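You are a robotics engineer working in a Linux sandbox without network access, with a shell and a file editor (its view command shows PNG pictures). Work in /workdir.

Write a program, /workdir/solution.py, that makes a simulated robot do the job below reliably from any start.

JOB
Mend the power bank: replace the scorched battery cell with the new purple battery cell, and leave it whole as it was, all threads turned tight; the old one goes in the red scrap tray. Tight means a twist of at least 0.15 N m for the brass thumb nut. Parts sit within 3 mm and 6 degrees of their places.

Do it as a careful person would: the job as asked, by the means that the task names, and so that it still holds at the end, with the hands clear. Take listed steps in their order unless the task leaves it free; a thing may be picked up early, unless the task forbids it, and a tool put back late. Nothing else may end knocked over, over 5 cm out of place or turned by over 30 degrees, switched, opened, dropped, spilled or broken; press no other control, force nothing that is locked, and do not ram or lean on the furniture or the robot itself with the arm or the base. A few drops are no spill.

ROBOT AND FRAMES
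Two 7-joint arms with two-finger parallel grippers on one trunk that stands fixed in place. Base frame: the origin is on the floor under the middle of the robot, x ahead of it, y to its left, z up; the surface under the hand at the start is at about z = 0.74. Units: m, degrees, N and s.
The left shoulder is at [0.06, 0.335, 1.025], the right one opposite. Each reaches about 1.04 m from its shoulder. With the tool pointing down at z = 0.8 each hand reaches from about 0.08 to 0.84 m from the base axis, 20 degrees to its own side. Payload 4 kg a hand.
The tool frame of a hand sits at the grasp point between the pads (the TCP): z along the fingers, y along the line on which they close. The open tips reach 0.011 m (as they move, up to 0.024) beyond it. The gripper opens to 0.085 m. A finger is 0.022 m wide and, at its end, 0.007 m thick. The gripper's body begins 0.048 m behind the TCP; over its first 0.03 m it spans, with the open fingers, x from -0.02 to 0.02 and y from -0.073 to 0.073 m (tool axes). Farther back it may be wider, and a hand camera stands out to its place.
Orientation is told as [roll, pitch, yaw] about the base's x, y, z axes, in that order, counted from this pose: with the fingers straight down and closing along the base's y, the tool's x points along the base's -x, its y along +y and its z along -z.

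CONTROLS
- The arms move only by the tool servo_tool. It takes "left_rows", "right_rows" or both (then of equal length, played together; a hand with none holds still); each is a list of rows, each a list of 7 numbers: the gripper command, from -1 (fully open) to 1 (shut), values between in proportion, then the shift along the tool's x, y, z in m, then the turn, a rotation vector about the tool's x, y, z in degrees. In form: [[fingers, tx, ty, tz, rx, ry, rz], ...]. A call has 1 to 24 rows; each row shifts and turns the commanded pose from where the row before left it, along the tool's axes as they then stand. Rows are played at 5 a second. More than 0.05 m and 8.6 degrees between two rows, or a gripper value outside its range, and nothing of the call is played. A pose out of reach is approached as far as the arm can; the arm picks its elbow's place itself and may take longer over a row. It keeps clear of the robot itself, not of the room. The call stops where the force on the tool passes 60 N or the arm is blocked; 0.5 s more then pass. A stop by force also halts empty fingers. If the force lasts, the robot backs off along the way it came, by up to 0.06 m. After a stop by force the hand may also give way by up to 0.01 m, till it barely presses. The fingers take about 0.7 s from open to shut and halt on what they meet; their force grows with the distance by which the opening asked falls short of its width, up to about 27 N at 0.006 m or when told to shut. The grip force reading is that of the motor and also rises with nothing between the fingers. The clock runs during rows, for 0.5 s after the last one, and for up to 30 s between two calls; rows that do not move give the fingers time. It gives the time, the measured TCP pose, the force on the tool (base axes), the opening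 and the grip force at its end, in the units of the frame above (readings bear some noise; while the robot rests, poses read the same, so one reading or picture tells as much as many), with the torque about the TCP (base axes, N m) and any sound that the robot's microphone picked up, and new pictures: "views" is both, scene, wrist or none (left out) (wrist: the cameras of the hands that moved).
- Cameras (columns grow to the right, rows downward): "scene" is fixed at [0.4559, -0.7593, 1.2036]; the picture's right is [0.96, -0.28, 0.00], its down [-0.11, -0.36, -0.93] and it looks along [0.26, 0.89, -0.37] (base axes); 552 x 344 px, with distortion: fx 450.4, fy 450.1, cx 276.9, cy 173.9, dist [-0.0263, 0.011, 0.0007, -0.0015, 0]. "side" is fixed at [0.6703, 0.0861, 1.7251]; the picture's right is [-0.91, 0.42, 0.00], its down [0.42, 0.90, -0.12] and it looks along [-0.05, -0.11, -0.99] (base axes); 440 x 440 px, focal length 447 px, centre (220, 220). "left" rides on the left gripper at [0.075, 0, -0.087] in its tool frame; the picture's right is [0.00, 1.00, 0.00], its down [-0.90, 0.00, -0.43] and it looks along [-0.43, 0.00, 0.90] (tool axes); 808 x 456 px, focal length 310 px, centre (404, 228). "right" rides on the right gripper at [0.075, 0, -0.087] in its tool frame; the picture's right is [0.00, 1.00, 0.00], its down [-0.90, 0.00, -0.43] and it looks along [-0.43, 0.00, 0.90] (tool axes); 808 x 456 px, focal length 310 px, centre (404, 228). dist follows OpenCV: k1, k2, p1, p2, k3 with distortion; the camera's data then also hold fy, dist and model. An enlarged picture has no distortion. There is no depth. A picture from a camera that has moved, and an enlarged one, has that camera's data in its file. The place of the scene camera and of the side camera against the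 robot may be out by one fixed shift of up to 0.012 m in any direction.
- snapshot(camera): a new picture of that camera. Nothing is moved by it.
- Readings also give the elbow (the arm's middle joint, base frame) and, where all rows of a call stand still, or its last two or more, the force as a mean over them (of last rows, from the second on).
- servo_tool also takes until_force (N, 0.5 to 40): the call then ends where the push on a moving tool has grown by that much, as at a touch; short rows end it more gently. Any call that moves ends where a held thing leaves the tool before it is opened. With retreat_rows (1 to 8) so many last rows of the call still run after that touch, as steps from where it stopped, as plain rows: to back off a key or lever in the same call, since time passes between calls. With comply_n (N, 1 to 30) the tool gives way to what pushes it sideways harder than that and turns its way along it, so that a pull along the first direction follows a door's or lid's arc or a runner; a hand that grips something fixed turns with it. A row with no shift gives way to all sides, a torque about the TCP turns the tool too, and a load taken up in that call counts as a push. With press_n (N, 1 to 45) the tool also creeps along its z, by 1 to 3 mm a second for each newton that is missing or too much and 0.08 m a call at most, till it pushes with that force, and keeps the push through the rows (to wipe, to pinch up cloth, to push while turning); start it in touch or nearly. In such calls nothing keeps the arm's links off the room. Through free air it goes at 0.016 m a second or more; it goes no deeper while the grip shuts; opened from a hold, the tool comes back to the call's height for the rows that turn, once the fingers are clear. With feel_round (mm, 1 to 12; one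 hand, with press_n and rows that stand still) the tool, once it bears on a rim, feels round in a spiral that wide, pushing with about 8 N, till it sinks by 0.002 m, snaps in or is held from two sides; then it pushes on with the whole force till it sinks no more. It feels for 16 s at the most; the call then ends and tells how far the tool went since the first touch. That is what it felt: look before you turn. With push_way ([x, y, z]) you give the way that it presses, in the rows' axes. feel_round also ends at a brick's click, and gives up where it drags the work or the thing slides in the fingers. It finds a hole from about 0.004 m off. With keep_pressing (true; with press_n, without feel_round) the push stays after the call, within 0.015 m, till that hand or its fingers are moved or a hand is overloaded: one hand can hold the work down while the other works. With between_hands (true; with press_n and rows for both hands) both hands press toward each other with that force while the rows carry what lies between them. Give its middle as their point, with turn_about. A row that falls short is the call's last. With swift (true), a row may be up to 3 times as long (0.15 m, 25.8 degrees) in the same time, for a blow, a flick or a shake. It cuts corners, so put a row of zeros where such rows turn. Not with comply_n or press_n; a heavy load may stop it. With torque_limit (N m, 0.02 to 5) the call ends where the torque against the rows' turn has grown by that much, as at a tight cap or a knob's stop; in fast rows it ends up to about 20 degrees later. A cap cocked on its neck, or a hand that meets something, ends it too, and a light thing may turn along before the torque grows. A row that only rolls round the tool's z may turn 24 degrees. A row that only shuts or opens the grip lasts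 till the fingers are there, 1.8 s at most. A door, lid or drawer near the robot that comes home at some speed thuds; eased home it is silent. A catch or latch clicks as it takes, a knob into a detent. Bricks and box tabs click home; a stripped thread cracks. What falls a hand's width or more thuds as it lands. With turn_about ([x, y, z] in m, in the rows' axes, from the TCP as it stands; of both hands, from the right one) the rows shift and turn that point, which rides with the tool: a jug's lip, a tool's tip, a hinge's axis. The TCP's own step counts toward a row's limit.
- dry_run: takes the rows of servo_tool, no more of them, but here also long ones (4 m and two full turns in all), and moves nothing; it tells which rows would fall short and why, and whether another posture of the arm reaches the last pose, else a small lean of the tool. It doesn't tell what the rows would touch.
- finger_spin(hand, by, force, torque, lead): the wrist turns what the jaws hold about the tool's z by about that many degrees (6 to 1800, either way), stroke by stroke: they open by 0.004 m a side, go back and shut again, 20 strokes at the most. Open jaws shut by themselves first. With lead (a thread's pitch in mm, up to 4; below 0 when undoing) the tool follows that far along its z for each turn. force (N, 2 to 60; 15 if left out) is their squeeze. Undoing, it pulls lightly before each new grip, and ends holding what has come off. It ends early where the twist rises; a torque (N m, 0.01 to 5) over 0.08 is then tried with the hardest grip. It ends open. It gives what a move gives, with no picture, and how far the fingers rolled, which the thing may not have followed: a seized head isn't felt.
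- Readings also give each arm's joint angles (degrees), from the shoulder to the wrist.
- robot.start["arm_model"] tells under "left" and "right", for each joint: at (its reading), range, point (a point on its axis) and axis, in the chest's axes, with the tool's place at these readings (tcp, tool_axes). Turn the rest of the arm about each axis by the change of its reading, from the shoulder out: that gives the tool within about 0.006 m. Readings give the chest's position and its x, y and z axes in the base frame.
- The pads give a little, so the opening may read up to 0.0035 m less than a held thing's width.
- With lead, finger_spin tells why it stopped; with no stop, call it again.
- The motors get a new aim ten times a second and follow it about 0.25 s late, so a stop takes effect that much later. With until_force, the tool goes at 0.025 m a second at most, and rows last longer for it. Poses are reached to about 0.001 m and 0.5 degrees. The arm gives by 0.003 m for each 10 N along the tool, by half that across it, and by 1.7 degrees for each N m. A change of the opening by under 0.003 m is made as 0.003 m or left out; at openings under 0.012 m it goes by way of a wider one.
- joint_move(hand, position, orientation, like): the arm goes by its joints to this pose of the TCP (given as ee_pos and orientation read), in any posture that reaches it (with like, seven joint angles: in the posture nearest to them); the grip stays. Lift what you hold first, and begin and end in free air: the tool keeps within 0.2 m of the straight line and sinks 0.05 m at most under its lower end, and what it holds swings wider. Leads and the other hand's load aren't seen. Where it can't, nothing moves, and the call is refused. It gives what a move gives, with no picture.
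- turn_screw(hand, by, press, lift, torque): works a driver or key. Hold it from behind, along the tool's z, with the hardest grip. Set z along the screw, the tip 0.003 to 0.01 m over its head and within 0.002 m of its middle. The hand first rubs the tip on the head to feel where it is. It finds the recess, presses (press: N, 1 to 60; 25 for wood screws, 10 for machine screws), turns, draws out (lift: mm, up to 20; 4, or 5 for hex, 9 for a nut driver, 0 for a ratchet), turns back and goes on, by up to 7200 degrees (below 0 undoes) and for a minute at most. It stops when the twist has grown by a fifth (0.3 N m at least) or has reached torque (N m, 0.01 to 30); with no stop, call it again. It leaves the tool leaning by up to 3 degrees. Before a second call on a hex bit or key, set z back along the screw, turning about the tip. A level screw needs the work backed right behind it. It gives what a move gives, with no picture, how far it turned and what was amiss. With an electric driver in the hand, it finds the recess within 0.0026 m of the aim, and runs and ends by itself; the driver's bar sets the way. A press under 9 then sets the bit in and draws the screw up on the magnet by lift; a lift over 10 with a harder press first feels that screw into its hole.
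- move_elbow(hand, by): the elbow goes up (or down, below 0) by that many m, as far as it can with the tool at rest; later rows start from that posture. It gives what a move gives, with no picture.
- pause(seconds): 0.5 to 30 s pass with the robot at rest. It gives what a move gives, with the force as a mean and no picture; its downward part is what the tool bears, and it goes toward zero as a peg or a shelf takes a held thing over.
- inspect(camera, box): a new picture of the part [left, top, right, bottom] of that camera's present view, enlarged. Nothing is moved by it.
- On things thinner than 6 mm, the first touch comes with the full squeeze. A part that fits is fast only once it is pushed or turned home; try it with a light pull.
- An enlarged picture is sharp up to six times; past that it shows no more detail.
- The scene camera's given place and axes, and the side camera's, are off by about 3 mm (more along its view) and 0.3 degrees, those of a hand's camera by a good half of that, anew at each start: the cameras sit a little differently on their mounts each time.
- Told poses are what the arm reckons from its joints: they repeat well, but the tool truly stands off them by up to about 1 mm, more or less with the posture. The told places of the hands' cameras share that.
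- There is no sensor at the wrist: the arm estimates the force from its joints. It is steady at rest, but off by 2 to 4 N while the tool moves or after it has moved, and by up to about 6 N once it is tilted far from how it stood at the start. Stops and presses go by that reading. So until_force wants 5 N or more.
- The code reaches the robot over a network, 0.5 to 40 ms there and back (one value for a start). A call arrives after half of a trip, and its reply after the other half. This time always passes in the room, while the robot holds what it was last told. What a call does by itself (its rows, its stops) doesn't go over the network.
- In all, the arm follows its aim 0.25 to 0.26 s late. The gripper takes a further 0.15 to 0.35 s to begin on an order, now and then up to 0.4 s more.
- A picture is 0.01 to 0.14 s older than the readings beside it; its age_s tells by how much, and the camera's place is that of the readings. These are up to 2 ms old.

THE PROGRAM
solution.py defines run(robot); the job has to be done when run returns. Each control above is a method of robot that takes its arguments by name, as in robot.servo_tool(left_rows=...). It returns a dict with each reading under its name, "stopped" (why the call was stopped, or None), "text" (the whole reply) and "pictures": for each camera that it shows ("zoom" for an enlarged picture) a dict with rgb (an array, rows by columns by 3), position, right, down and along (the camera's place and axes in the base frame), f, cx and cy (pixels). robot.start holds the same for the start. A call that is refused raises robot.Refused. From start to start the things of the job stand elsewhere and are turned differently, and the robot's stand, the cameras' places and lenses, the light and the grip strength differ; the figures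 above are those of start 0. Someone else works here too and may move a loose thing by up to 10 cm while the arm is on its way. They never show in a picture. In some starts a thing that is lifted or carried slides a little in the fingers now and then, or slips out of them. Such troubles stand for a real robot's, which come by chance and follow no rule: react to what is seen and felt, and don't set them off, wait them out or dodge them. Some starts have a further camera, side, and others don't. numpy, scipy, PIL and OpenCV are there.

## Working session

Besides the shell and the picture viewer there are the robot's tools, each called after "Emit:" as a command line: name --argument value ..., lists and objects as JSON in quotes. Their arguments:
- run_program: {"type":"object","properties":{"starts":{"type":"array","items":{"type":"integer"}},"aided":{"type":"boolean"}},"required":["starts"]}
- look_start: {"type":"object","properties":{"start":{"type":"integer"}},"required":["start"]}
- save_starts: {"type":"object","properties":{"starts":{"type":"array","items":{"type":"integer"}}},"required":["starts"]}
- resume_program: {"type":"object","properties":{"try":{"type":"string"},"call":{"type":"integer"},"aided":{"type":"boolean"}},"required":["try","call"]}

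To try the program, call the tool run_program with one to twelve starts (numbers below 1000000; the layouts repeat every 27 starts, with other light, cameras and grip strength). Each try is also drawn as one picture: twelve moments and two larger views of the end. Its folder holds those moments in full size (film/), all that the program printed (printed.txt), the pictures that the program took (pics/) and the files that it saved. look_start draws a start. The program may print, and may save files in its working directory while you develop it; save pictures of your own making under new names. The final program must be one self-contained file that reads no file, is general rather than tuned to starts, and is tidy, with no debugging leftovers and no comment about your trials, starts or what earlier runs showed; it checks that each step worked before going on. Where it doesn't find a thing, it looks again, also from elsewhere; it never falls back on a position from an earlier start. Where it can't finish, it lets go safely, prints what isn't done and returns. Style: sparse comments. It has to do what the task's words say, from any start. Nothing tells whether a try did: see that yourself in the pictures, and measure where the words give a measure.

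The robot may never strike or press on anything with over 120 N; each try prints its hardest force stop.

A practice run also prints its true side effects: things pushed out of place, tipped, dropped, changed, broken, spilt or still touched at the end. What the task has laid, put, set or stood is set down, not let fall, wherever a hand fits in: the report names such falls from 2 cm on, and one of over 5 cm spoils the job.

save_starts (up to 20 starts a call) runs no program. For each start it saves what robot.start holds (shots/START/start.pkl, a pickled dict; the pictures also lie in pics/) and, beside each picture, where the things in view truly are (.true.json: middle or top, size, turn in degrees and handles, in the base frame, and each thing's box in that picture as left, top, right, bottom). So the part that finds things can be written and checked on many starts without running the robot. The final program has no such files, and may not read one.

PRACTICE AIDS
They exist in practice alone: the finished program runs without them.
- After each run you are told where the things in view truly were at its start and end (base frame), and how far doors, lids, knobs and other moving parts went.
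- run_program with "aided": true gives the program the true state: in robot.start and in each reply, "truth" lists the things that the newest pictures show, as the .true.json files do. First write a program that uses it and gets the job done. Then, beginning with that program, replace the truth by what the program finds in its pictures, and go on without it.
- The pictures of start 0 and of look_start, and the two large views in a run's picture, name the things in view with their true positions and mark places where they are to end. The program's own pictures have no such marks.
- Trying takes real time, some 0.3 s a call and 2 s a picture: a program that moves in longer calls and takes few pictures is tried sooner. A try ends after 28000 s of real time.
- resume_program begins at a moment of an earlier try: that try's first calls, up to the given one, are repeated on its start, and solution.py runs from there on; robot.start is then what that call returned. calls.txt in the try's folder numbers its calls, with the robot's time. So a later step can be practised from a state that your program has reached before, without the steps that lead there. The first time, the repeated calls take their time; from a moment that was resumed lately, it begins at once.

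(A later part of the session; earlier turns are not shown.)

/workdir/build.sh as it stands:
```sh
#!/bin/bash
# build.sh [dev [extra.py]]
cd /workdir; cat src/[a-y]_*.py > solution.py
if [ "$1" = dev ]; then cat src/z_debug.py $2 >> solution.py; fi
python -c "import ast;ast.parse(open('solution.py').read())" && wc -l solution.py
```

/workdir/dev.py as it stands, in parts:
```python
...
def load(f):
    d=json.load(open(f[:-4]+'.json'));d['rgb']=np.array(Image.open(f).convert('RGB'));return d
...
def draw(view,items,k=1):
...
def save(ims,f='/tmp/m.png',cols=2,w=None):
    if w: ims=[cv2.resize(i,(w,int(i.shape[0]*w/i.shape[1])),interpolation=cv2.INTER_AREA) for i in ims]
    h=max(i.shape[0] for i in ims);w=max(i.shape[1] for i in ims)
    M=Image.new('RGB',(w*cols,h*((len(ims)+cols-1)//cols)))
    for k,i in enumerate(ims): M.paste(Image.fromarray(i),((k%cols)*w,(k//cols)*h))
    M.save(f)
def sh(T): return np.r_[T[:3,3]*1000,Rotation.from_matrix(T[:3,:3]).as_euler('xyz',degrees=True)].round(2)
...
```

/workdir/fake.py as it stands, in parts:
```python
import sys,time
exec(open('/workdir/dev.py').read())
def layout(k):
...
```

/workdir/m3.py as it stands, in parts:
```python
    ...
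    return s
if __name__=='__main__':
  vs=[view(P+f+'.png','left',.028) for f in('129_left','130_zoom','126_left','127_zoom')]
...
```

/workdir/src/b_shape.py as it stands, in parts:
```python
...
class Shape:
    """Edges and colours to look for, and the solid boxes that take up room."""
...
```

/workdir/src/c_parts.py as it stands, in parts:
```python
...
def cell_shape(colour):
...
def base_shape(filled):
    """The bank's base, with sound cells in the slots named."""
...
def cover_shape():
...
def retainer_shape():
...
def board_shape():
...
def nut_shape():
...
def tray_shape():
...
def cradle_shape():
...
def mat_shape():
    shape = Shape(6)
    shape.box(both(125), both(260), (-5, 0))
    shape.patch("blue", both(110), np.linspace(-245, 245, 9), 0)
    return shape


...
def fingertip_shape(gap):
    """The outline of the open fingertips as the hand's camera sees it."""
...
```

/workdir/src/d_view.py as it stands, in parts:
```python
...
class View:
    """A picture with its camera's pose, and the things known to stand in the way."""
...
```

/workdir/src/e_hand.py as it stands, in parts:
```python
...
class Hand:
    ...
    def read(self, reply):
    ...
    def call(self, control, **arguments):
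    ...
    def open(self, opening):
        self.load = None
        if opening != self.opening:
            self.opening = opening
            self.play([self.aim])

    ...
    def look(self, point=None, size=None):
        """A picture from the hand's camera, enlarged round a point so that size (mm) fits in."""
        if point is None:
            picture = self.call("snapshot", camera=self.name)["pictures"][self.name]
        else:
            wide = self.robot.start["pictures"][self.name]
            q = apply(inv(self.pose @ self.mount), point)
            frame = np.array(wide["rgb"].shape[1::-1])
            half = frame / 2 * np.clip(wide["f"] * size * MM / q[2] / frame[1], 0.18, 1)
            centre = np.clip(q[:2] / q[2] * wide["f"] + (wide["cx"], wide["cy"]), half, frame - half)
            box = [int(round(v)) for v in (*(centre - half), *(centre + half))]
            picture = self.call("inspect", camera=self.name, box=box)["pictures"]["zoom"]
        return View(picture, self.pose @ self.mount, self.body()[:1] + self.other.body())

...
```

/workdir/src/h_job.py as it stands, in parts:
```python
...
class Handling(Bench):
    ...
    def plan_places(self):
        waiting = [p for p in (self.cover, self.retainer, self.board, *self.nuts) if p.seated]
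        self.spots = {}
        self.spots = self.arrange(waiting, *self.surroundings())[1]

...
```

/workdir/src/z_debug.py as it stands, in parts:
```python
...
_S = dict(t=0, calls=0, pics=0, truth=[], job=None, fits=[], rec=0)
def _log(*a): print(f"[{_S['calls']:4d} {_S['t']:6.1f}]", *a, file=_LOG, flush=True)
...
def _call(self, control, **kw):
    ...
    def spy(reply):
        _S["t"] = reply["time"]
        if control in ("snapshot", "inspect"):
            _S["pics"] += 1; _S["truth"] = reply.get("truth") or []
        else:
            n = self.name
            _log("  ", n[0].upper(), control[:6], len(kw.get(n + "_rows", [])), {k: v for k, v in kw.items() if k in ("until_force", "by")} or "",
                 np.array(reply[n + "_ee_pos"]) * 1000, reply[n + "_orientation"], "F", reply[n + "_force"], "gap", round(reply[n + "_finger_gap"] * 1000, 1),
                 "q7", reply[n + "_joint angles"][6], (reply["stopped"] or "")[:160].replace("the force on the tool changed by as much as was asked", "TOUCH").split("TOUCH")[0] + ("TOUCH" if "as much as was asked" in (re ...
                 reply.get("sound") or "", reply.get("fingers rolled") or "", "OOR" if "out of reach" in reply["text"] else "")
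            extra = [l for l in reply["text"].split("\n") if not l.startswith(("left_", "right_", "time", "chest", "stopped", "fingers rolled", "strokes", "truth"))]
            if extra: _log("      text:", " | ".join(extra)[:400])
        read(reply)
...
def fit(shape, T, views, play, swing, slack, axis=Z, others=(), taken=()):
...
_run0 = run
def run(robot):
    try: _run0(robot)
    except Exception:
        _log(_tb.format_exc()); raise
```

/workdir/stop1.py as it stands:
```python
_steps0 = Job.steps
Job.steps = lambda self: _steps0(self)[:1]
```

Emit:
run_program --starts '[0,13,15,19]' --aided true

```text
start 0: the program crashed; ended at 18 s after 4 calls; force stops 0; side effects: none; picture: runs/012_start0/film.png
truly, at the start (base frame, m): power bank cover middle [0.655, -0.04, 0.766], turned -90.0 degrees; purple battery cell middle [0.851, -0.23, 0.749], turned -125.0 degrees; brass thumb nut middle [0.655, 0.081, 0.79], turned -90.0 degrees; brass thumb nut middle [0.655, -0.161, 0.79], turned -90.0 degrees; red scrap tray inside top [0.737, 0.15, 0.749], turned -90.0 degrees; power bank middle [0.655, -0.04, 0.77], turned -90.0 degrees; cell cradle middle [0.725, -0.24, 0.75], turned -90.0 degrees; blue work mat middle [0.665, -0.04, 0.742], turned -90.0 degrees; red scrap tray middle [0.737, 0.15, 0.758], turned -90.0 degrees
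truly, at the end (base frame, m): power bank cover middle [0.655, -0.04, 0.766], turned -90.0 degrees; purple battery cell middle [0.851, -0.23, 0.749], turned -125.0 degrees; brass thumb nut middle [0.655, 0.081, 0.79], turned -90.0 degrees; brass thumb nut middle [0.655, -0.161, 0.79], turned -90.0 degrees; red scrap tray inside top [0.737, 0.15, 0.749], turned -90.0 degrees; red scrap tray middle [0.737, 0.15, 0.758], turned -90.0 degrees; power bank middle [0.655, -0.04, 0.77], turned -90.0 degrees; blue work mat middle [0.665, -0.04, 0.742], turned -90.0 degrees; cell cradle middle [0.725, -0.24, 0.75], turned -90.0 degrees; power bank leaflet middle [0.986, -0.075, 0.873], turned -95.0 degrees
Traceback (most recent call last):
  File "solution.py", line 1605, in run
    try: _run0(robot)
         ~~~~~^^^^^^^
  File "solution.py", line 1513, in run
    job.attempt(steps[0][1])
    ~~~~~~~~~~~^^^^^^^^^^^^^
  File "solution.py", line 1491, in attempt
    return step()
  File "solution.py", line 1586, in g
    try: r = f(self, *a, **k)
             ~^^^^^^^^^^^^^^^
  File "solution.py", line 1261, in get_ready
    if hand.calibrate():
       ~~~~~~~~~~~~~~^^
  File "solution.py", line 1586, in g
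    try: r = f(self, *a, **k)
             ~^^^^^^^^^^^^^^^
  File "solution.py", line 752, in calibrate
    view = self.look(apply(self.pose, -8 * MM * X), 80)
  File "solution.py", line 1559, in _look
    v = _look0(self, *a, **k); v.index = _S["pics"]; v.truth = _S["truth"]; return v
  File "solution.py", line 746, in look
    picture = self.call("inspect", camera=self.name, box=box)["pictures"]["zoom"]
              ~~~~~~~~~^^^^^^^^^^^^^^^^^^^^^^^^^^^^^^^^^^^^^^
  File "solution.py", line 1554, in _call
    try: return _call0(self, control, **kw)
                ~~~~~~^^^^^^^^^^^^^^^^^^^^^
  File "solution.py", line 629, in call
    self.read(reply)
    ~~~~~~~~~^^^^^^^
  File "solution.py", line 1541, in spy
    _S["t"] = reply["time"]
              ~~~~~^^^^^^^^
KeyError: 'time'

start 13: the program crashed; ended at 18 s after 4 calls; force stops 0; side effects: none; picture: runs/012_start13/film.png
truly, at the start (base frame, m): power bank cover middle [0.655, 0.11, 0.766], turned -90.0 degrees; purple battery cell middle [0.934, 0.031, 0.749], turned 95.0 degrees; brass thumb nut middle [0.655, 0.231, 0.79], turned -90.0 degrees; brass thumb nut middle [0.655, -0.011, 0.79], turned -90.0 degrees; red scrap tray inside top [0.696, 0.317, 0.749], turned -5.0 degrees; red scrap tray middle [0.696, 0.317, 0.758], turned -5.0 degrees; cell cradle middle [0.725, -0.09, 0.75], turned -90.0 degrees; power bank middle [0.655, 0.11, 0.77], turned -90.0 degrees; blue work mat middle [0.665, 0.11, 0.742], turned -90.0 degrees
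truly, at the end (base frame, m): power bank cover middle [0.655, 0.11, 0.766], turned -90.0 degrees; purple battery cell middle [0.934, 0.031, 0.749], turned 95.0 degrees; brass thumb nut middle [0.655, 0.231, 0.79], turned -90.0 degrees; brass thumb nut middle [0.655, -0.011, 0.79], turned -90.0 degrees; red scrap tray inside top [0.696, 0.317, 0.749], turned -5.0 degrees; power bank middle [0.655, 0.11, 0.77], turned -90.0 degrees; red scrap tray middle [0.696, 0.317, 0.758], turned -5.0 degrees; blue work mat middle [0.665, 0.11, 0.742], turned -90.0 degrees; cell cradle middle [0.725, -0.09, 0.75], turned -90.0 degrees; power bank leaflet middle [1.066, 0.067, 0.873], turned -81.0 degrees
Traceback (most recent call last):
  File "solution.py", line 1605, in run
    try: _run0(robot)
         ~~~~~^^^^^^^
  File "solution.py", line 1513, in run
    job.attempt(steps[0][1])
    ~~~~~~~~~~~^^^^^^^^^^^^^
  File "solution.py", line 1491, in attempt
    return step()
  File "solution.py", line 1586, in g
    try: r = f(self, *a, **k)
             ~^^^^^^^^^^^^^^^
  File "solution.py", line 1261, in get_ready
    if hand.calibrate():
       ~~~~~~~~~~~~~~^^
  File "solution.py", line 1586, in g
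    try: r = f(self, *a, **k)
             ~^^^^^^^^^^^^^^^
  File "solution.py", line 752, in calibrate
    view = self.look(apply(self.pose, -8 * MM * X), 80)
  File "solution.py", line 1559, in _look
    v = _look0(self, *a, **k); v.index = _S["pics"]; v.truth = _S["truth"]; return v
  File "solution.py", line 746, in look
    picture = self.call("inspect", camera=self.name, box=box)["pictures"]["zoom"]
              ~~~~~~~~~^^^^^^^^^^^^^^^^^^^^^^^^^^^^^^^^^^^^^^
  File "solution.py", line 1554, in _call
    try: return _call0(self, control, **kw)
                ~~~~~~^^^^^^^^^^^^^^^^^^^^^
  File "solution.py", line 629, in call
    self.read(reply)
    ~~~~~~~~~^^^^^^^
  File "solution.py", line 1541, in spy
    _S["t"] = reply["time"]
              ~~~~~^^^^^^^^
KeyError: 'time'

start 15: the program crashed; ended at 17 s after 4 calls; force stops 0; side effects: none; picture: runs/012_start15/film.png
truly, at the start (base frame, m): power bank cover middle [0.605, 0.11, 0.766], turned -90.0 degrees; purple battery cell middle [0.726, -0.106, 0.755], turned 177.0 degrees; brass thumb nut middle [0.605, 0.231, 0.79], turned -90.0 degrees; brass thumb nut middle [0.605, -0.011, 0.79], turned -90.0 degrees; red scrap tray inside top [0.71, 0.181, 0.749], turned -178.0 degrees; cell cradle middle [0.675, -0.09, 0.75], turned -90.0 degrees; power bank middle [0.605, 0.11, 0.77], turned -90.0 degrees; blue work mat middle [0.615, 0.11, 0.742], turned -90.0 degrees; red scrap tray middle [0.71, 0.181, 0.758], turned -178.0 degrees
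truly, at the end (base frame, m): power bank cover middle [0.605, 0.11, 0.766], turned -90.0 degrees; purple battery cell middle [0.726, -0.106, 0.755], turned 177.0 degrees; brass thumb nut middle [0.605, 0.231, 0.79], turned -90.0 degrees; brass thumb nut middle [0.605, -0.011, 0.79], turned -90.0 degrees; red scrap tray inside top [0.71, 0.181, 0.749], turned -178.0 degrees; red scrap tray middle [0.71, 0.181, 0.758], turned -178.0 degrees; power bank middle [0.605, 0.11, 0.77], turned -90.0 degrees; blue work mat middle [0.615, 0.11, 0.742], turned -90.0 degrees; power bank leaflet middle [0.924, 0.026, 0.873], turned -80.0 degrees; cell cradle middle [0.675, -0.09, 0.75], turned -90.0 degrees
Traceback (most recent call last):
  File "solution.py", line 1605, in run
    try: _run0(robot)
         ~~~~~^^^^^^^
  File "solution.py", line 1513, in run
    job.attempt(steps[0][1])
    ~~~~~~~~~~~^^^^^^^^^^^^^
  File "solution.py", line 1491, in attempt
    return step()
  File "solution.py", line 1586, in g
    try: r = f(self, *a, **k)
             ~^^^^^^^^^^^^^^^
  File "solution.py", line 1261, in get_ready
    if hand.calibrate():
       ~~~~~~~~~~~~~~^^
  File "solution.py", line 1586, in g
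    try: r = f(self, *a, **k)
             ~^^^^^^^^^^^^^^^
  File "solution.py", line 752, in calibrate
    view = self.look(apply(self.pose, -8 * MM * X), 80)
  File "solution.py", line 1559, in _look
    v = _look0(self, *a, **k); v.index = _S["pics"]; v.truth = _S["truth"]; return v
  File "solution.py", line 746, in look
    picture = self.call("inspect", camera=self.name, box=box)["pictures"]["zoom"]
              ~~~~~~~~~^^^^^^^^^^^^^^^^^^^^^^^^^^^^^^^^^^^^^^
  File "solution.py", line 1554, in _call
    try: return _call0(self, control, **kw)
                ~~~~~~^^^^^^^^^^^^^^^^^^^^^
  File "solution.py", line 629, in call
    self.read(reply)
    ~~~~~~~~~^^^^^^^
  File "solution.py", line 1541, in spy
    _S["t"] = reply["time"]
              ~~~~~^^^^^^^^
KeyError: 'time'

start 19: the program crashed; ended at 19 s after 4 calls; force stops 0; side effects: none; picture: runs/012_start19/film.png
truly, at the start (base frame, m): power bank cover middle [0.655, -0.09, 0.766], turned -90.0 degrees; purple battery cell middle [0.696, -0.327, 0.754], turned -16.0 degrees; brass thumb nut middle [0.655, 0.031, 0.79], turned -90.0 degrees; brass thumb nut middle [0.655, -0.211, 0.79], turned -90.0 degrees; red scrap tray inside top [0.761, 0.024, 0.749], turned -122.0 degrees; cell cradle middle [0.725, -0.29, 0.75], turned -90.0 degrees; red scrap tray middle [0.761, 0.024, 0.758], turned -122.0 degrees; power bank middle [0.655, -0.09, 0.77], turned -90.0 degrees; blue work mat middle [0.665, -0.09, 0.742], turned -90.0 degrees
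truly, at the end (base frame, m): power bank cover middle [0.655, -0.09, 0.766], turned -90.0 degrees; purple battery cell middle [0.696, -0.327, 0.754], turned -16.0 degrees; brass thumb nut middle [0.655, 0.031, 0.79], turned -90.0 degrees; brass thumb nut middle [0.655, -0.211, 0.79], turned -90.0 degrees; red scrap tray inside top [0.761, 0.024, 0.749], turned -122.0 degrees; red scrap tray middle [0.761, 0.024, 0.758], turned -122.0 degrees; power bank middle [0.655, -0.09, 0.77], turned -90.0 degrees; cell cradle middle [0.725, -0.29, 0.75], turned -90.0 degrees; blue work mat middle [0.665, -0.09, 0.742], turned -90.0 degrees; teal staff t-shirt middle [0.992, 0.432, 0.784], its own corners (two of the hem, then the upper outer ends) [[0.898, 0.424, 0.743], [1.002, 0.451, 0.742], [0.911, 0.303, 0.752], [0.923, 0.492, 0.741]], the middle of its top edge [1.102, 0.4, 0.745], 12% lying open
Traceback (most recent call last):
  File "solution.py", line 1605, in run
    try: _run0(robot)
         ~~~~~^^^^^^^
  File "solution.py", line 1513, in run
    job.attempt(steps[0][1])
    ~~~~~~~~~~~^^^^^^^^^^^^^
  File "solution.py", line 1491, in attempt
    return step()
  File "solution.py", line 1586, in g
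    try: r = f(self, *a, **k)
             ~^^^^^^^^^^^^^^^
  File "solution.py", line 1261, in get_ready
    if hand.calibrate():
       ~~~~~~~~~~~~~~^^
  File "solution.py", line 1586, in g
    try: r = f(self, *a, **k)
             ~^^^^^^^^^^^^^^^
  File "solution.py", line 752, in calibrate
    view = self.look(apply(self.pose, -8 * MM * X), 80)
  File "solution.py", line 1559, in _look
    v = _look0(self, *a, **k); v.index = _S["pics"]; v.truth = _S["truth"]; return v
  File "solution.py", line 746, in look
    picture = self.call("inspect", camera=self.name, box=box)["pictures"]["zoom"]
              ~~~~~~~~~^^^^^^^^^^^^^^^^^^^^^^^^^^^^^^^^^^^^^^
  File "solution.py", line 1554, in _call
    try: return _call0(self, control, **kw)
                ~~~~~~^^^^^^^^^^^^^^^^^^^^^
  File "solution.py", line 629, in call
    self.read(reply)
    ~~~~~~~~~^^^^^^^
  File "solution.py", line 1541, in spy
    _S["t"] = reply["time"]
              ~~~~~^^^^^^^^
KeyError: 'time'
```

```bash
cd /workdir && python - <<'E'
def sub(f,a,b):
    s=open(f).read(); assert s.count(a)==1,(f,a,s.count(a)); open(f,'w').write(s.replace(a,b))
f='src/e_hand.py'
sub(f,'self.call("snapshot", camera=self.name)','self.robot.snapshot(camera=self.name)')
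sub(f,'self.call("inspect", camera=self.name, box=box)','self.robot.inspect(camera=self.name, box=box)')
f='src/z_debug.py'
sub(f,'''        if control in ("snapshot", "inspect"):
            _S["pics"] += 1; _S["truth"] = reply.get("truth") or []
        else:
''','''        if True:
''')
sub(f,'''def run(robot):
    try: _run0(robot)
    except Exception:
        _log(_tb.format_exc()); raise
''','''class _Spy:
    def __init__(s, r): s._r = r
    def __getattr__(s, n):
        f = getattr(s._r, n)
        if n not in ("snapshot", "inspect"): return f
        def g(**k):
            reply = f(**k); _S["calls"] += 1; _S["pics"] += 1; _S["truth"] = reply.get("truth") or []
            return reply
        return g
def run(robot):
    try: _run0(_Spy(robot))
    except Exception:
        _log(_tb.format_exc()); print("CRASH", _tb.format_exc()[-300:])
''')
E
./build.sh dev stop1.py; cat runs/012_start15/log.txt | head -8
```

```text
1616 solution.py
[   0    0.0] >> get_ready
[   1    7.3]    L joint_ 0  [440.  399.5 979.4] [0.1, -0.1, -180.0] F [-0.1, 1.8, -1.0] gap 85.2 q7 8.9    
[   2   14.6]    R joint_ 0  [ 439.9 -400.1  980.2] [-0.2, -0.2, 179.8] F [1.3, 0.4, -0.8] gap 85.2 q7 8.6    
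[   3   17.3]    L servo_ 10  [ 700.2  200.5 1000.5] [-0.1, 25.1, -179.9] F [0.5, 4.2, -0.6] gap 85.2 q7 -21.0    
[   3   17.3]       text: left joints allow a turn about the tool's z of: [220.0, -200.0]
[   3   17.3] >> calibrate
[   4   17.3] Traceback (most recent call last):
  File "solution.py", line 1605, in run
```

Emit:
run_program --starts '[0,13,15,19]' --aided true

```text
start 0: the program ran to its end; ended at 103 s after 28 calls; force stops 0; side effects: none; picture: runs/013_start0/film.png
truly, at the start (base frame, m): power bank cover middle [0.655, -0.04, 0.766], turned -90.0 degrees; purple battery cell middle [0.851, -0.23, 0.749], turned -125.0 degrees; brass thumb nut middle [0.655, 0.081, 0.79], turned -90.0 degrees; brass thumb nut middle [0.655, -0.161, 0.79], turned -90.0 degrees; red scrap tray inside top [0.737, 0.15, 0.749], turned -90.0 degrees; power bank middle [0.655, -0.04, 0.77], turned -90.0 degrees; cell cradle middle [0.725, -0.24, 0.75], turned -90.0 degrees; blue work mat middle [0.665, -0.04, 0.742], turned -90.0 degrees; red scrap tray middle [0.737, 0.15, 0.758], turned -90.0 degrees
truly, at the end (base frame, m): power bank cover middle [0.655, -0.04, 0.766], turned -90.0 degrees; purple battery cell middle [0.851, -0.23, 0.749], turned -125.0 degrees; brass thumb nut middle [0.655, 0.081, 0.79], turned -90.0 degrees; brass thumb nut middle [0.655, -0.161, 0.79], turned -90.0 degrees; red scrap tray inside top [0.737, 0.15, 0.749], turned -90.0 degrees; cell cradle middle [0.725, -0.24, 0.75], turned -90.0 degrees
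Done: the new cell is in, the bank is shut tight and the scorched cell lies in the tray.

start 13: the program ran to its end; ended at 104 s after 29 calls; force stops 0; side effects: none; picture: runs/013_start13/film.png
truly, at the start (base frame, m): power bank cover middle [0.655, 0.11, 0.766], turned -90.0 degrees; purple battery cell middle [0.934, 0.031, 0.749], turned 95.0 degrees; brass thumb nut middle [0.655, 0.231, 0.79], turned -90.0 degrees; brass thumb nut middle [0.655, -0.011, 0.79], turned -90.0 degrees; red scrap tray inside top [0.696, 0.317, 0.749], turned -5.0 degrees; red scrap tray middle [0.696, 0.317, 0.758], turned -5.0 degrees; cell cradle middle [0.725, -0.09, 0.75], turned -90.0 degrees; power bank middle [0.655, 0.11, 0.77], turned -90.0 degrees; blue work mat middle [0.665, 0.11, 0.742], turned -90.0 degrees
truly, at the end (base frame, m): power bank cover middle [0.655, 0.11, 0.766], turned -90.0 degrees; purple battery cell middle [0.934, 0.031, 0.749], turned 95.0 degrees; brass thumb nut middle [0.655, 0.231, 0.79], turned -90.0 degrees; brass thumb nut middle [0.655, -0.011, 0.79], turned -90.0 degrees; red scrap tray inside top [0.696, 0.317, 0.749], turned -5.0 degrees; red scrap tray middle [0.696, 0.317, 0.758], turned -5.0 degrees; power bank middle [0.655, 0.11, 0.77], turned -90.0 degrees; blue work mat middle [0.665, 0.11, 0.742], turned -90.0 degrees
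Done: the new cell is in, the bank is shut tight and the scorched cell lies in the tray.

start 15: the program ran to its end; ended at 85 s after 22 calls; force stops 0; side effects: none; picture: runs/013_start15/film.png
truly, at the start (base frame, m): power bank cover middle [0.605, 0.11, 0.766], turned -90.0 degrees; purple battery cell middle [0.726, -0.106, 0.755], turned 177.0 degrees; brass thumb nut middle [0.605, 0.231, 0.79], turned -90.0 degrees; brass thumb nut middle [0.605, -0.011, 0.79], turned -90.0 degrees; red scrap tray inside top [0.71, 0.181, 0.749], turned -178.0 degrees; cell cradle middle [0.675, -0.09, 0.75], turned -90.0 degrees; power bank middle [0.605, 0.11, 0.77], turned -90.0 degrees; blue work mat middle [0.615, 0.11, 0.742], turned -90.0 degrees; red scrap tray middle [0.71, 0.181, 0.758], turned -178.0 degrees
truly, at the end (base frame, m): power bank cover middle [0.605, 0.11, 0.766], turned -90.0 degrees; purple battery cell middle [0.726, -0.106, 0.755], turned 177.0 degrees; brass thumb nut middle [0.605, 0.231, 0.79], turned -90.0 degrees; brass thumb nut middle [0.605, -0.011, 0.79], turned -90.0 degrees; red scrap tray inside top [0.71, 0.181, 0.749], turned -178.0 degrees; power bank middle [0.605, 0.11, 0.77], turned -90.0 degrees; blue work mat middle [0.615, 0.11, 0.742], turned -90.0 degrees; red scrap tray middle [0.71, 0.181, 0.758], turned -178.0 degrees
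Done: the new cell is in, the bank is shut tight and the scorched cell lies in the tray.

start 19: the program ran to its end; ended at 106 s after 28 calls; force stops 0; side effects: none; picture: runs/013_start19/film.png
truly, at the start (base frame, m): power bank cover middle [0.655, -0.09, 0.766], turned -90.0 degrees; purple battery cell middle [0.696, -0.327, 0.754], turned -16.0 degrees; brass thumb nut middle [0.655, 0.031, 0.79], turned -90.0 degrees; brass thumb nut middle [0.655, -0.211, 0.79], turned -90.0 degrees; red scrap tray inside top [0.761, 0.024, 0.749], turned -122.0 degrees; cell cradle middle [0.725, -0.29, 0.75], turned -90.0 degrees; red scrap tray middle [0.761, 0.024, 0.758], turned -122.0 degrees; power bank middle [0.655, -0.09, 0.77], turned -90.0 degrees; blue work mat middle [0.665, -0.09, 0.742], turned -90.0 degrees
truly, at the end (base frame, m): power bank cover middle [0.655, -0.09, 0.766], turned -90.0 degrees; purple battery cell middle [0.696, -0.327, 0.754], turned -16.0 degrees; brass thumb nut middle [0.655, 0.031, 0.79], turned -90.0 degrees; brass thumb nut middle [0.655, -0.211, 0.79], turned -90.0 degrees; red scrap tray inside top [0.761, 0.024, 0.749], turned -122.0 degrees; cell cradle middle [0.725, -0.29, 0.75], turned -90.0 degrees; power bank middle [0.655, -0.09, 0.77], turned -90.0 degrees
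Done: the new cell is in, the bank is shut tight and the scorched cell lies in the tray.
```

```bash
cd /workdir && cat > rv.py <<'E'
"""rv.py RUN ids... : overlay recorded fits (id suffix 'r' = refit with the present code)"""
exec(open('/workdir/dev.py').read())
def shapes(filled): return {'mat':mat_shape(),'bank':base_shape(filled),'tray':tray_shape(),'cradle':cradle_shape(),'cover':cover_shape(),'retainer':retainer_shape(),'board':board_shape(),'nut':nut_shape(),'scorched cell':cell_shape('brown'),'new cell':cell_shape('purple'),'?':fingertip_shape(85.2)}
def unpack(L):
    out=[]
    for n,sol,P in L:
        s=Shape();s.solids=sol;out.append((s,P))
    return out
def record(run,i):
    r=pickle.load(open(f'/workdir/runs/{run}/fits.pkl','rb'))[i]
    files=[f for f in sorted(glob.glob(f'/workdir/runs/{run}/pics/*.png'),key=lambda f:int(f.split('/')[-1].split('_')[0])) if '/000_' not in f]
    r['V']=[View(load(files[k-1]),c,unpack(b)) for k,c,b in r['views']];r['shape']=shapes(r['filled'])[r['name']];r['O']=unpack(r['others'])
    return r
def refit(r): return fit(r['shape'],r['T0'],r['V'],r['play'],r['swing'],r['slack'],others=r['O'],taken=r['taken'])
if __name__=='__main__':
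    ims=[];run=None
    for a in sys.argv[1:]:
        if '_' in a: run=a;continue
        r=record(run,int(a.rstrip('r')));T,s=refit(r) if a[-1]=='r' else (r['T'],r['score'])
        print(run,a,r['name'],round(s,2),sh(T))
        for v in r['V']:
            v.blockers+=r['O'];im=draw(v,[(r['shape'],T)],900/v.size[0]);cv2.putText(im,f"{run[-7:]} {a} {r['name']} {s:.2f}",(5,20),0,.6,(255,255,0),2);ims.append(im)
    save(ims,cols=min(2,len(ims)))
E
for s in 0 13 15 19; do echo == $s; grep -E "fit#|>> find|!!" runs/013_start$s/log.txt | sed 's/moved \[[^]]*\]//' | cut -c1-170; done; ls runs/013_start0/pics
```

```text
== 0
[   4   18.3] fit#0 ? pic [1] play 5 score 0.97 [ 0.86 -0.42  1.88  0.05  0.01 -0.08]   0.1s
[   4   18.3] fit#1 ? pic [1] play 5 score 0.46 [ 2.33  0.41 -0.23 -0.03 -0.03 -0.05]   0.0s
[   4   18.3] fit#2 ? pic [1] play 5 score 0.97 [ 0.86 -0.42  1.88  0.05  0.01 -0.08]   0.0s
[   4   18.3] fit#3 ? pic [1] play 5 score 0.29 [ 3.36  1.18 -1.86  0.02 -0.01 -0.05]   0.0s
[   4   18.3] fit#4 ? pic [1] play 5 score 0.97 [ 0.86 -0.42  1.88  0.05  0.01 -0.08]   0.0s
[   7   23.8] fit#5 ? pic [2] play 5 score 0.99 [ 3.94 -1.59 -2.05  0.08  0.02  0.03]   0.1s
[   7   23.8] fit#6 ? pic [2] play 5 score 0.99 [ 3.94 -1.59 -2.05  0.08  0.02  0.03]   0.0s
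[   7   23.8] fit#7 ? pic [2] play 5 score 0.99 [ 3.94 -1.59 -2.04  0.08  0.02  0.03]   0.0s
[   7   23.8] fit#8 ? pic [2] play 5 score 0.99 [ 3.94 -1.59 -2.05  0.08  0.02  0.03]   0.0s
[   7   23.8] fit#9 ? pic [2] play 5 score 0.37 [ 0.29  0.77  3.42  0.05 -0.01 -0.01]   0.0s
[   7   23.8] >> find mat
[  10   29.5] fit#10 mat pic [3] play 270 score 0.15 [662.62 -37.5  741.61   0.07   0.    -0.15]  ERR [-2.4  2.5 -2.9] yaw -0.2 tilt 0 3.1s
[  10   29.5] fit#11 mat pic [3] play 5 score 0.82 [662.73 -40.15 742.     0.01   0.2   -0.15]  ERR [-2.3 -0.2 -2.5] yaw -0.1 tilt 0 0.3s
[  10   29.5] >> find bank
[  13   38.8] fit#12 cover pic [4] play 270 score 0.41 [654.38 -39.25 748.65   0.01   0.08   0.13]  ERR [-0.6  0.7  0.1] yaw 0.1 tilt 0 13.9s
[  13   38.8] fit#13 cover pic [4] play 5 score 0.41 [654.33 -39.25 748.6    0.01   0.15   0.13]  ERR [-0.6  0.7  0.1] yaw 0.1 tilt 0 0.1s
[  15   54.7] fit#14 cover pic [5] play 270 score 0.43 [653.98 -39.41 748.94  -0.22   0.22   0.17]  ERR [-1.   0.7  0.4] yaw 0.2 tilt 0 14.5s
[  15   54.7] fit#15 cover pic [5] play 5 score 0.42 [654.05 -39.49 749.26  -0.38   0.41   0.25]  ERR [-0.8  0.6  0.8] yaw 0.3 tilt 0 0.1s
[  17   71.2] fit#16 cover pic [6] play 270 score 0.59 [654.08 -41.26 750.42  -0.28  -0.01   0.16]  ERR [-0.9 -1.2  1.9] yaw 0.2 tilt 0 12.6s
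[  17   71.2] fit#17 cover pic [6] play 5 score 0.59 [654.14 -41.69 750.93  -0.44  -0.04   0.17]  ERR [-0.9 -1.6  2.4] yaw 0.2 tilt 0 0.1s
[  17   71.2] >> find tray
[  19   86.1] fit#18 tray pic [7] play 270 score 0.50 [734.78 150.   747.07   0.26  -0.01   0.25]  ERR [-2.2 -0.1  1.6] yaw 0.2 tilt 0 3.2s
[  20   86.1] fit#19 tray pic [8] play 5 score 0.76 [735.16 149.86 747.03  -0.31  -0.09   0.06]  ERR [-1.9 -0.1  1.5] yaw 0.1 tilt 0 0.1s
[  20   86.1] >> find new cell
[  20   86.1] fit#20 new cell pic [7] play 270 score 0.21 [749.35 212.56 754.16  -0.83   0.    81.6 ]  ERR [-101.6  442.6    5.2] yaw -63.4 tilt 80 2.5s
[  21   86.1] fit#21 new cell pic [9] play 5 score 0.29 [746.89 213.94 753.13  -0.85   0.02  81.94]  ERR [-104.1  443.9    4.1] yaw -63.1 tilt 80 0.1s
[  23   93.9] fit#22 new cell pic [10] play 270 score 0.79 [ 849.95 -228.48  752.65    1.69    0.01  -34.27]  ERR [-1.   1.5  3.7] yaw 0.7 tilt 80 2.6s
[  24   93.9] fit#23 new cell pic [11] play 5 score 0.76 [ 850.97 -228.84  750.91    0.53   -0.27  -34.52]  ERR [-0.   1.2  1.9] yaw 0.5 tilt 80 0.1s
[  24   93.9] >> find cradle
[  26   98.5] fit#24 cradle pic [12] play 270 score 1.00 [ 724.11 -239.54  745.53   -0.04   -0.03    0.03]  ERR [-0.9  0.5  1. ] yaw 0.0 tilt 0 1.7s
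[  27   98.5] fit#25 cradle pic [13] play 5 score 1.00 [ 724.13 -239.59  744.85    0.05   -0.04    0.07]  ERR [-0.9  0.4  0.3] yaw 0.1 tilt 0 0.1s
== 13
[   4   18.3] fit#0 ? pic [1] play 5 score 0.99 [ 1.98 -0.96 -1.9   0.03  0.06 -0.07]   0.1s
[   4   18.3] fit#1 ? pic [1] play 5 score 0.99 [ 1.98 -0.96 -1.9   0.03  0.06 -0.07]   0.0s
[   4   18.3] fit#2 ? pic [1] play 5 score 0.99 [ 1.98 -0.96 -1.9   0.03  0.06 -0.07]   0.0s
[   4   18.3] fit#3 ? pic [1] play 5 score 0.99 [ 1.98 -0.96 -1.9   0.03  0.06 -0.07]   0.0s
[   4   18.3] fit#4 ? pic [1] play 5 score 0.99 [ 1.98 -0.96 -1.9   0.03  0.06 -0.07]   0.0s
[   7   23.7] fit#5 ? pic [2] play 5 score 1.00 [ 2.11 -1.97 -1.75  0.12  0.04 -0.09]   0.1s
[   7   23.7] fit#6 ? pic [2] play 5 score 1.00 [ 2.11 -1.97 -1.75  0.12  0.04 -0.09]   0.0s
[   7   23.7] fit#7 ? pic [2] play 5 score 0.54 [ 1.19 -1.48 -0.39  0.01  0.02 -0.1 ]   0.0s
[   7   23.7] fit#8 ? pic [2] play 5 score 1.00 [ 2.11 -1.97 -1.75  0.12  0.04 -0.09]   0.0s
[   7   23.7] fit#9 ? pic [2] play 5 score 0.41 [ 0.31 -1.04  0.66 -0.    0.   -0.03]   0.0s
[   7   23.7] >> find mat
[  10   30.0] fit#10 mat pic [3] play 270 score 0.85 [664.15 108.96 743.11   0.02  -0.01   0.14]  ERR [-0.9 -1.  -1.4] yaw 0.1 tilt 0 3.1s
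[  10   30.0] fit#11 mat pic [3] play 5 score 0.85 [664.15 108.94 743.09   0.03  -0.01   0.14]  ERR [-0.8 -1.1 -1.4] yaw 0.1 tilt 0 0.2s
[  10   30.0] >> find bank
[  12   35.6] fit#12 cover pic [4] play 270 score 0.30 [654.83 109.9  750.51   0.09   0.04   0.05]  ERR [-0.2 -0.1  2. ] yaw 0.1 tilt 0 13.7s
[  12   35.6] fit#13 cover pic [4] play 5 score 0.30 [654.87 110.1  751.29   0.25   0.08   0.04]  ERR [-0.1  0.   2.8] yaw 0.0 tilt 0 0.1s
[  15   55.3] fit#14 cover pic [5] play 270 score 0.56 [654.03 109.52 748.6   -0.22   0.13   0.18]  ERR [-0.9 -0.4  0.1] yaw 0.2 tilt 0 14.8s
[  15   55.3] fit#15 cover pic [5] play 5 score 0.57 [654.07 109.42 748.79  -0.34   0.22   0.24]  ERR [-0.9 -0.5  0.3] yaw 0.2 tilt 0 0.1s
[  15   55.3] >> find tray
[  18   76.8] fit#16 tray pic [6] play 270 score 1.00 [697.02 316.65 741.19  -0.02   0.61  85.32]  ERR [ 1.  -0.2 -4.3] yaw 0.3 tilt 0 3.3s
[  19   76.8] fit#17 tray pic [7] play 5 score 1.00 [696.95 316.69 741.18  -0.18   1.29  85.28]  ERR [ 0.9 -0.  -4.3] yaw 0.3 tilt 0 0.1s
[  19   76.8] >> find new cell
[  19   76.8] fit#18 new cell pic [6] play 270 score 0.20 [644.22 312.7  755.79  -1.89  -0.    -3.66]  ERR [-289.8  281.7    6.8] yaw -8.7 tilt 159 2.5s
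[  20   76.8] fit#19 new cell pic [8] play 5 score 0.16 [644.07 314.33 756.94  -2.55  -0.03  -4.22]  ERR [-289.9  283.3    7.9] yaw -9.2 tilt 159 0.1s
[  23   89.5] fit#20 new cell pic [9] play 270 score 0.75 [ 932.38   31.19  750.79   -0.53   -0.   -174.05]  ERR [-1.6  0.2  1.8] yaw 0.9 tilt 159 2.6s
[  24   89.5] fit#21 new cell pic [10] play 5 score 0.86 [ 931.79   30.92  751.78   -0.35    0.   -174.22]  ERR [-2.2 -0.1  2.8] yaw 0.8 tilt 159 0.1s
[  24   89.5] >> find cradle
[  27   98.8] fit#22 cradle pic [11] play 270 score 0.98 [724.61 -90.5  746.84  -0.09  -0.04   0.13]  ERR [-0.4 -0.5  2.3] yaw 0.1 tilt 0 1.7s
[  28   98.8] fit#23 cradle pic [12] play 5 score 1.00 [724.8  -90.89 746.02  -0.05  -0.07   0.16]  ERR [-0.2 -0.9  1.5] yaw 0.2 tilt 0 0.1s
== 15
[   4   17.3] fit#0 ? pic [1] play 5 score 1.00 [-0.24 -1.51 -0.67  0.05  0.05 -0.02]   0.1s
[   4   17.3] fit#1 ? pic [1] play 5 score 1.00 [-0.24 -1.51 -0.67  0.05  0.05 -0.02]   0.0s
[   4   17.3] fit#2 ? pic [1] play 5 score 1.00 [-0.24 -1.51 -0.67  0.05  0.05 -0.02]   0.0s
[   4   17.3] fit#3 ? pic [1] play 5 score 1.00 [-0.24 -1.51 -0.67  0.05  0.05 -0.02]   0.0s
[   4   17.3] fit#4 ? pic [1] play 5 score 1.00 [-0.24 -1.51 -0.67  0.05  0.05 -0.02]   0.0s
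[   7   22.8] fit#5 ? pic [2] play 5 score 1.00 [ 1.54 -0.55 -0.09  0.01  0.04  0.04]   0.1s
[   7   22.8] fit#6 ? pic [2] play 5 score 1.00 [ 1.54 -0.55 -0.09  0.01  0.04  0.04]   0.0s
[   7   22.8] fit#7 ? pic [2] play 5 score 1.00 [ 1.54 -0.55 -0.09  0.01  0.04  0.04]   0.0s
[   7   22.8] fit#8 ? pic [2] play 5 score 1.00 [ 1.54 -0.55 -0.09  0.01  0.04  0.04]   0.0s
[   7   22.8] fit#9 ? pic [2] play 5 score 0.46 [ 0.31  0.11  1.67 -0.1   0.03  0.03]   0.0s
[   7   22.8] >> find mat
[  10   29.4] fit#10 mat pic [3] play 270 score 0.84 [614.1  109.83 743.09   0.12  -0.05  -0.04]  ERR [-0.9 -0.2 -1.4] yaw -0.0 tilt 0 3.0s
[  10   29.4] fit#11 mat pic [3] play 5 score 0.84 [614.11 109.77 743.06   0.14  -0.05  -0.04]  ERR [-0.9 -0.2 -1.4] yaw -0.0 tilt 0 0.2s
[  10   29.4] >> find bank
[  12   35.0] fit#12 cover pic [4] play 270 score 0.13 [604.81 109.15 751.14  -0.03   0.04  -0.01]  ERR [-0.2 -0.8  2.6] yaw -0.0 tilt 0 13.6s
[  12   35.0] fit#13 cover pic [4] play 5 score 0.16 [604.9  108.7  752.32  -0.08   0.05  -0.01]  ERR [-0.1 -1.3  3.8] yaw -0.0 tilt 0 0.1s
[  15   54.2] fit#14 cover pic [5] play 270 score 0.57 [604.27 110.45 749.23  -0.19   0.16   0.22]  ERR [-0.7  0.5  0.7] yaw 0.2 tilt 0 14.3s
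[  15   54.2] fit#15 cover pic [5] play 5 score 0.60 [604.29 110.3  749.39  -0.37   0.3    0.32]  ERR [-0.6  0.4  0.9] yaw 0.3 tilt 0 0.1s
[  15   54.2] >> find tray
[  18   74.2] fit#16 tray pic [6] play 270 score 0.90 [698.02 179.77 749.31   0.02   0.13 -88.12]  ERR [-12.   -1.3   3.8] yaw -0.1 tilt 0 3.2s
[  19   74.2] fit#17 tray pic [7] play 5 score 0.83 [697.93 179.84 748.88   0.02   0.11 -88.09]  ERR [-12.1  -1.2   3.4] yaw -0.1 tilt 0 0.1s
[  19   74.2] >> find new cell
[  19   74.2] fit#18 new cell pic [6] play 270 score 0.66 [ 725.81 -107.58  753.85   -4.38   -0.07  -93.19]  ERR [-0.2 -1.6 -1.1] yaw -0.2 tilt 5 2.4s
[  20   74.2] fit#19 new cell pic [8] play 5 score 0.86 [ 723.39 -103.06  758.31   -6.9    -0.18  -94.49]  ERR [-2.6  2.9  3.3] yaw -1.5 tilt 5 0.1s
[  20   74.2] >> find cradle
[  20   74.2] fit#20 cradle pic [6] play 270 score 0.87 [674.18 -89.86 746.06  -0.05   0.    -0.13]  ERR [-0.8  0.1  1.6] yaw -0.1 tilt 0 1.6s
[  21   74.2] fit#21 cradle pic [9] play 5 score 0.85 [673.58 -90.23 743.73   0.11   0.03  -0.05]  ERR [-1.4 -0.2 -0.8] yaw -0.1 tilt 0 0.1s
== 19
[   4   18.8] fit#0 ? pic [1] play 5 score 0.56 [1.86 2.59 0.62 0.05 0.02 0.  ]   0.1s
[   4   18.8] fit#1 ? pic [1] play 5 score 0.50 [ 2.84  3.1  -0.71  0.03 -0.01 -0.06]   0.0s
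[   4   18.8] fit#2 ? pic [1] play 5 score 0.53 [1.86 2.59 0.62 0.05 0.02 0.01]   0.0s
[   4   18.8] fit#3 ? pic [1] play 5 score 0.43 [ 3.97  3.69 -2.37 -0.03 -0.02 -0.06]   0.0s
[   4   18.8] fit#4 ? pic [1] play 5 score 1.00 [-0.93  0.75  4.87 -0.07  0.02 -0.04]   0.0s
[   7   24.2] fit#5 ? pic [2] play 5 score 0.94 [1.34 1.03 0.7  0.02 0.01 0.05]   0.1s
[   7   24.2] fit#6 ? pic [2] play 5 score 0.94 [1.34 1.03 0.7  0.02 0.01 0.05]   0.0s
[   7   24.2] fit#7 ? pic [2] play 5 score 0.94 [1.34 1.03 0.7  0.02 0.01 0.05]   0.0s
[   7   24.2] fit#8 ? pic [2] play 5 score 0.44 [ 2.84  0.17 -1.32  0.07 -0.02 -0.03]   0.0s
[   7   24.2] fit#9 ? pic [2] play 5 score 0.94 [1.33 1.03 0.7  0.02 0.01 0.05]   0.0s
[   7   24.2] >> find mat
[  10   30.0] fit#10 mat pic [3] play 270 score 0.88 [665.22 -91.81 743.13  -0.33  -0.13   0.08]  ERR [ 0.2 -1.8 -1.4] yaw 0.1 tilt 0 3.2s
[  10   30.0] fit#11 mat pic [3] play 5 score 0.88 [665.2  -91.71 743.05  -0.37  -0.14   0.08]  ERR [ 0.2 -1.7 -1.4] yaw 0.1 tilt 0 0.3s
[  10   30.0] >> find bank
[  13   39.1] fit#12 cover pic [4] play 270 score 0.21 [653.47 -92.5  751.49   0.03   0.01   0.03]  ERR [-1.5 -2.5  3. ] yaw 0.0 tilt 0 14.0s
[  13   39.1] fit#13 cover pic [4] play 5 score 0.21 [653.5  -92.56 751.82   0.03   0.02   0.02]  ERR [-1.5 -2.6  3.3] yaw 0.0 tilt 0 0.1s
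[  15   55.1] fit#14 cover pic [5] play 270 score 0.36 [653.97 -91.71 749.67  -0.16   0.19   0.09]  ERR [-1.  -1.7  1.2] yaw 0.1 tilt 0 14.1s
[  15   55.1] fit#15 cover pic [5] play 5 score 0.36 [654.05 -91.81 750.    -0.29   0.34   0.16]  ERR [-0.8 -1.7  1.5] yaw 0.2 tilt 0 0.1s
[  17   71.3] fit#16 cover pic [6] play 270 score 0.57 [653.29 -91.41 749.95  -0.37   0.02   0.02]  ERR [-1.7 -1.3  1.4] yaw 0.0 tilt 0 12.9s
[  17   71.3] fit#17 cover pic [6] play 5 score 0.56 [653.33 -91.85 750.47  -0.54   0.03   0.04]  ERR [-1.7 -1.7  2. ] yaw 0.0 tilt 0 0.1s
[  17   71.3] >> find tray
[  19   87.0] fit#18 tray pic [7] play 270 score 0.46 [756.25  24.12 746.27   0.14   0.02 -31.72]  ERR [-4.8  0.1  0.8] yaw 0.3 tilt 0 3.2s
[  20   87.0] fit#19 tray pic [8] play 5 score 0.47 [757.5   24.32 745.26   0.03   0.08 -31.75]  ERR [-3.5  0.3 -0.2] yaw 0.2 tilt 0 0.1s
[  22   92.9] fit#20 tray pic [9] play 270 score 0.88 [759.4   22.45 745.71   0.38  -0.26 -31.93]  ERR [-1.7 -1.6  0.2] yaw 0.1 tilt 0 3.1s
[  23   92.9] fit#21 tray pic [10] play 5 score 1.00 [758.58  23.1  745.74  -0.18   0.04 -31.83]  ERR [-2.4 -0.9  0.2] yaw 0.2 tilt 0 0.1s
[  23   92.9] >> find new cell
[  25   98.7] fit#22 new cell pic [11] play 270 score 0.71 [ 694.21 -326.31  756.17   -2.6     0.04   77.07]  ERR [-1.8  0.7  2.2] yaw 3.1 tilt 0 2.5s
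[  26   98.7] fit#23 new cell pic [12] play 5 score 0.56 [ 693.94 -324.93  756.89   -0.45    0.02   74.84]  ERR [-2.1  2.1  2.9] yaw 0.8 tilt 0 0.1s
[  26   98.7] >> find cradle
[  26   98.7] fit#24 cradle pic [11] play 270 score 0.98 [ 722.97 -290.29  745.6     0.05   -0.01   -0.12]  ERR [-2.  -0.3  1.1] yaw -0.1 tilt 0 1.7s
[  27   98.7] fit#25 cradle pic [13] play 5 score 1.00 [ 723.04 -290.61  744.56    0.19    0.08    0.07]  ERR [-2.  -0.6  0.1] yaw 0.1 tilt 0 0.1s
000_left.json
000_left.png
000_right.json
000_right.png
000_scene.json
000_scene.png
000_side.json
000_side.png
006_zoom.json
006_zoom.png
010_zoom.json
010_zoom.png
014_left.json
014_left.png
018_right.json
018_right.png
021_right.json
021_right.png
024_right.json
024_right.png
027_right.json
027_right.png
028_zoom.json
028_zoom.png
029_zoom.json
029_zoom.png
032_right.json
032_right.png
033_zoom.json
033_zoom.png
036_right.json
036_right.png
037_zoom.json
037_zoom.png
```

```bash
cd /workdir && python rv.py 013_start0 13 19 013_start15 13 17 19 013_start19 13 21 23 && echo ok
```

```text
013_start0 13 cover 0.41 [654.33 -39.25 748.6    0.01   0.15   0.13]
013_start0 19 tray 0.76 [735.16 149.86 747.03  -0.31  -0.09   0.06]
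013_start15 13 cover 0.16 [604.9  108.7  752.32  -0.08   0.05  -0.01]
013_start15 17 tray 0.83 [697.93 179.84 748.88   0.02   0.11 -88.09]
013_start15 19 new cell 0.86 [ 723.39 -103.06  758.31   -6.9    -0.18  -94.49]
013_start19 13 cover 0.21 [653.5  -92.56 751.82   0.03   0.02   0.02]
013_start19 21 tray 1.0 [758.58  23.1  745.74  -0.18   0.04 -31.83]
013_start19 23 new cell 0.56 [ 693.94 -324.93  756.89   -0.45    0.02   74.84]
ok
```

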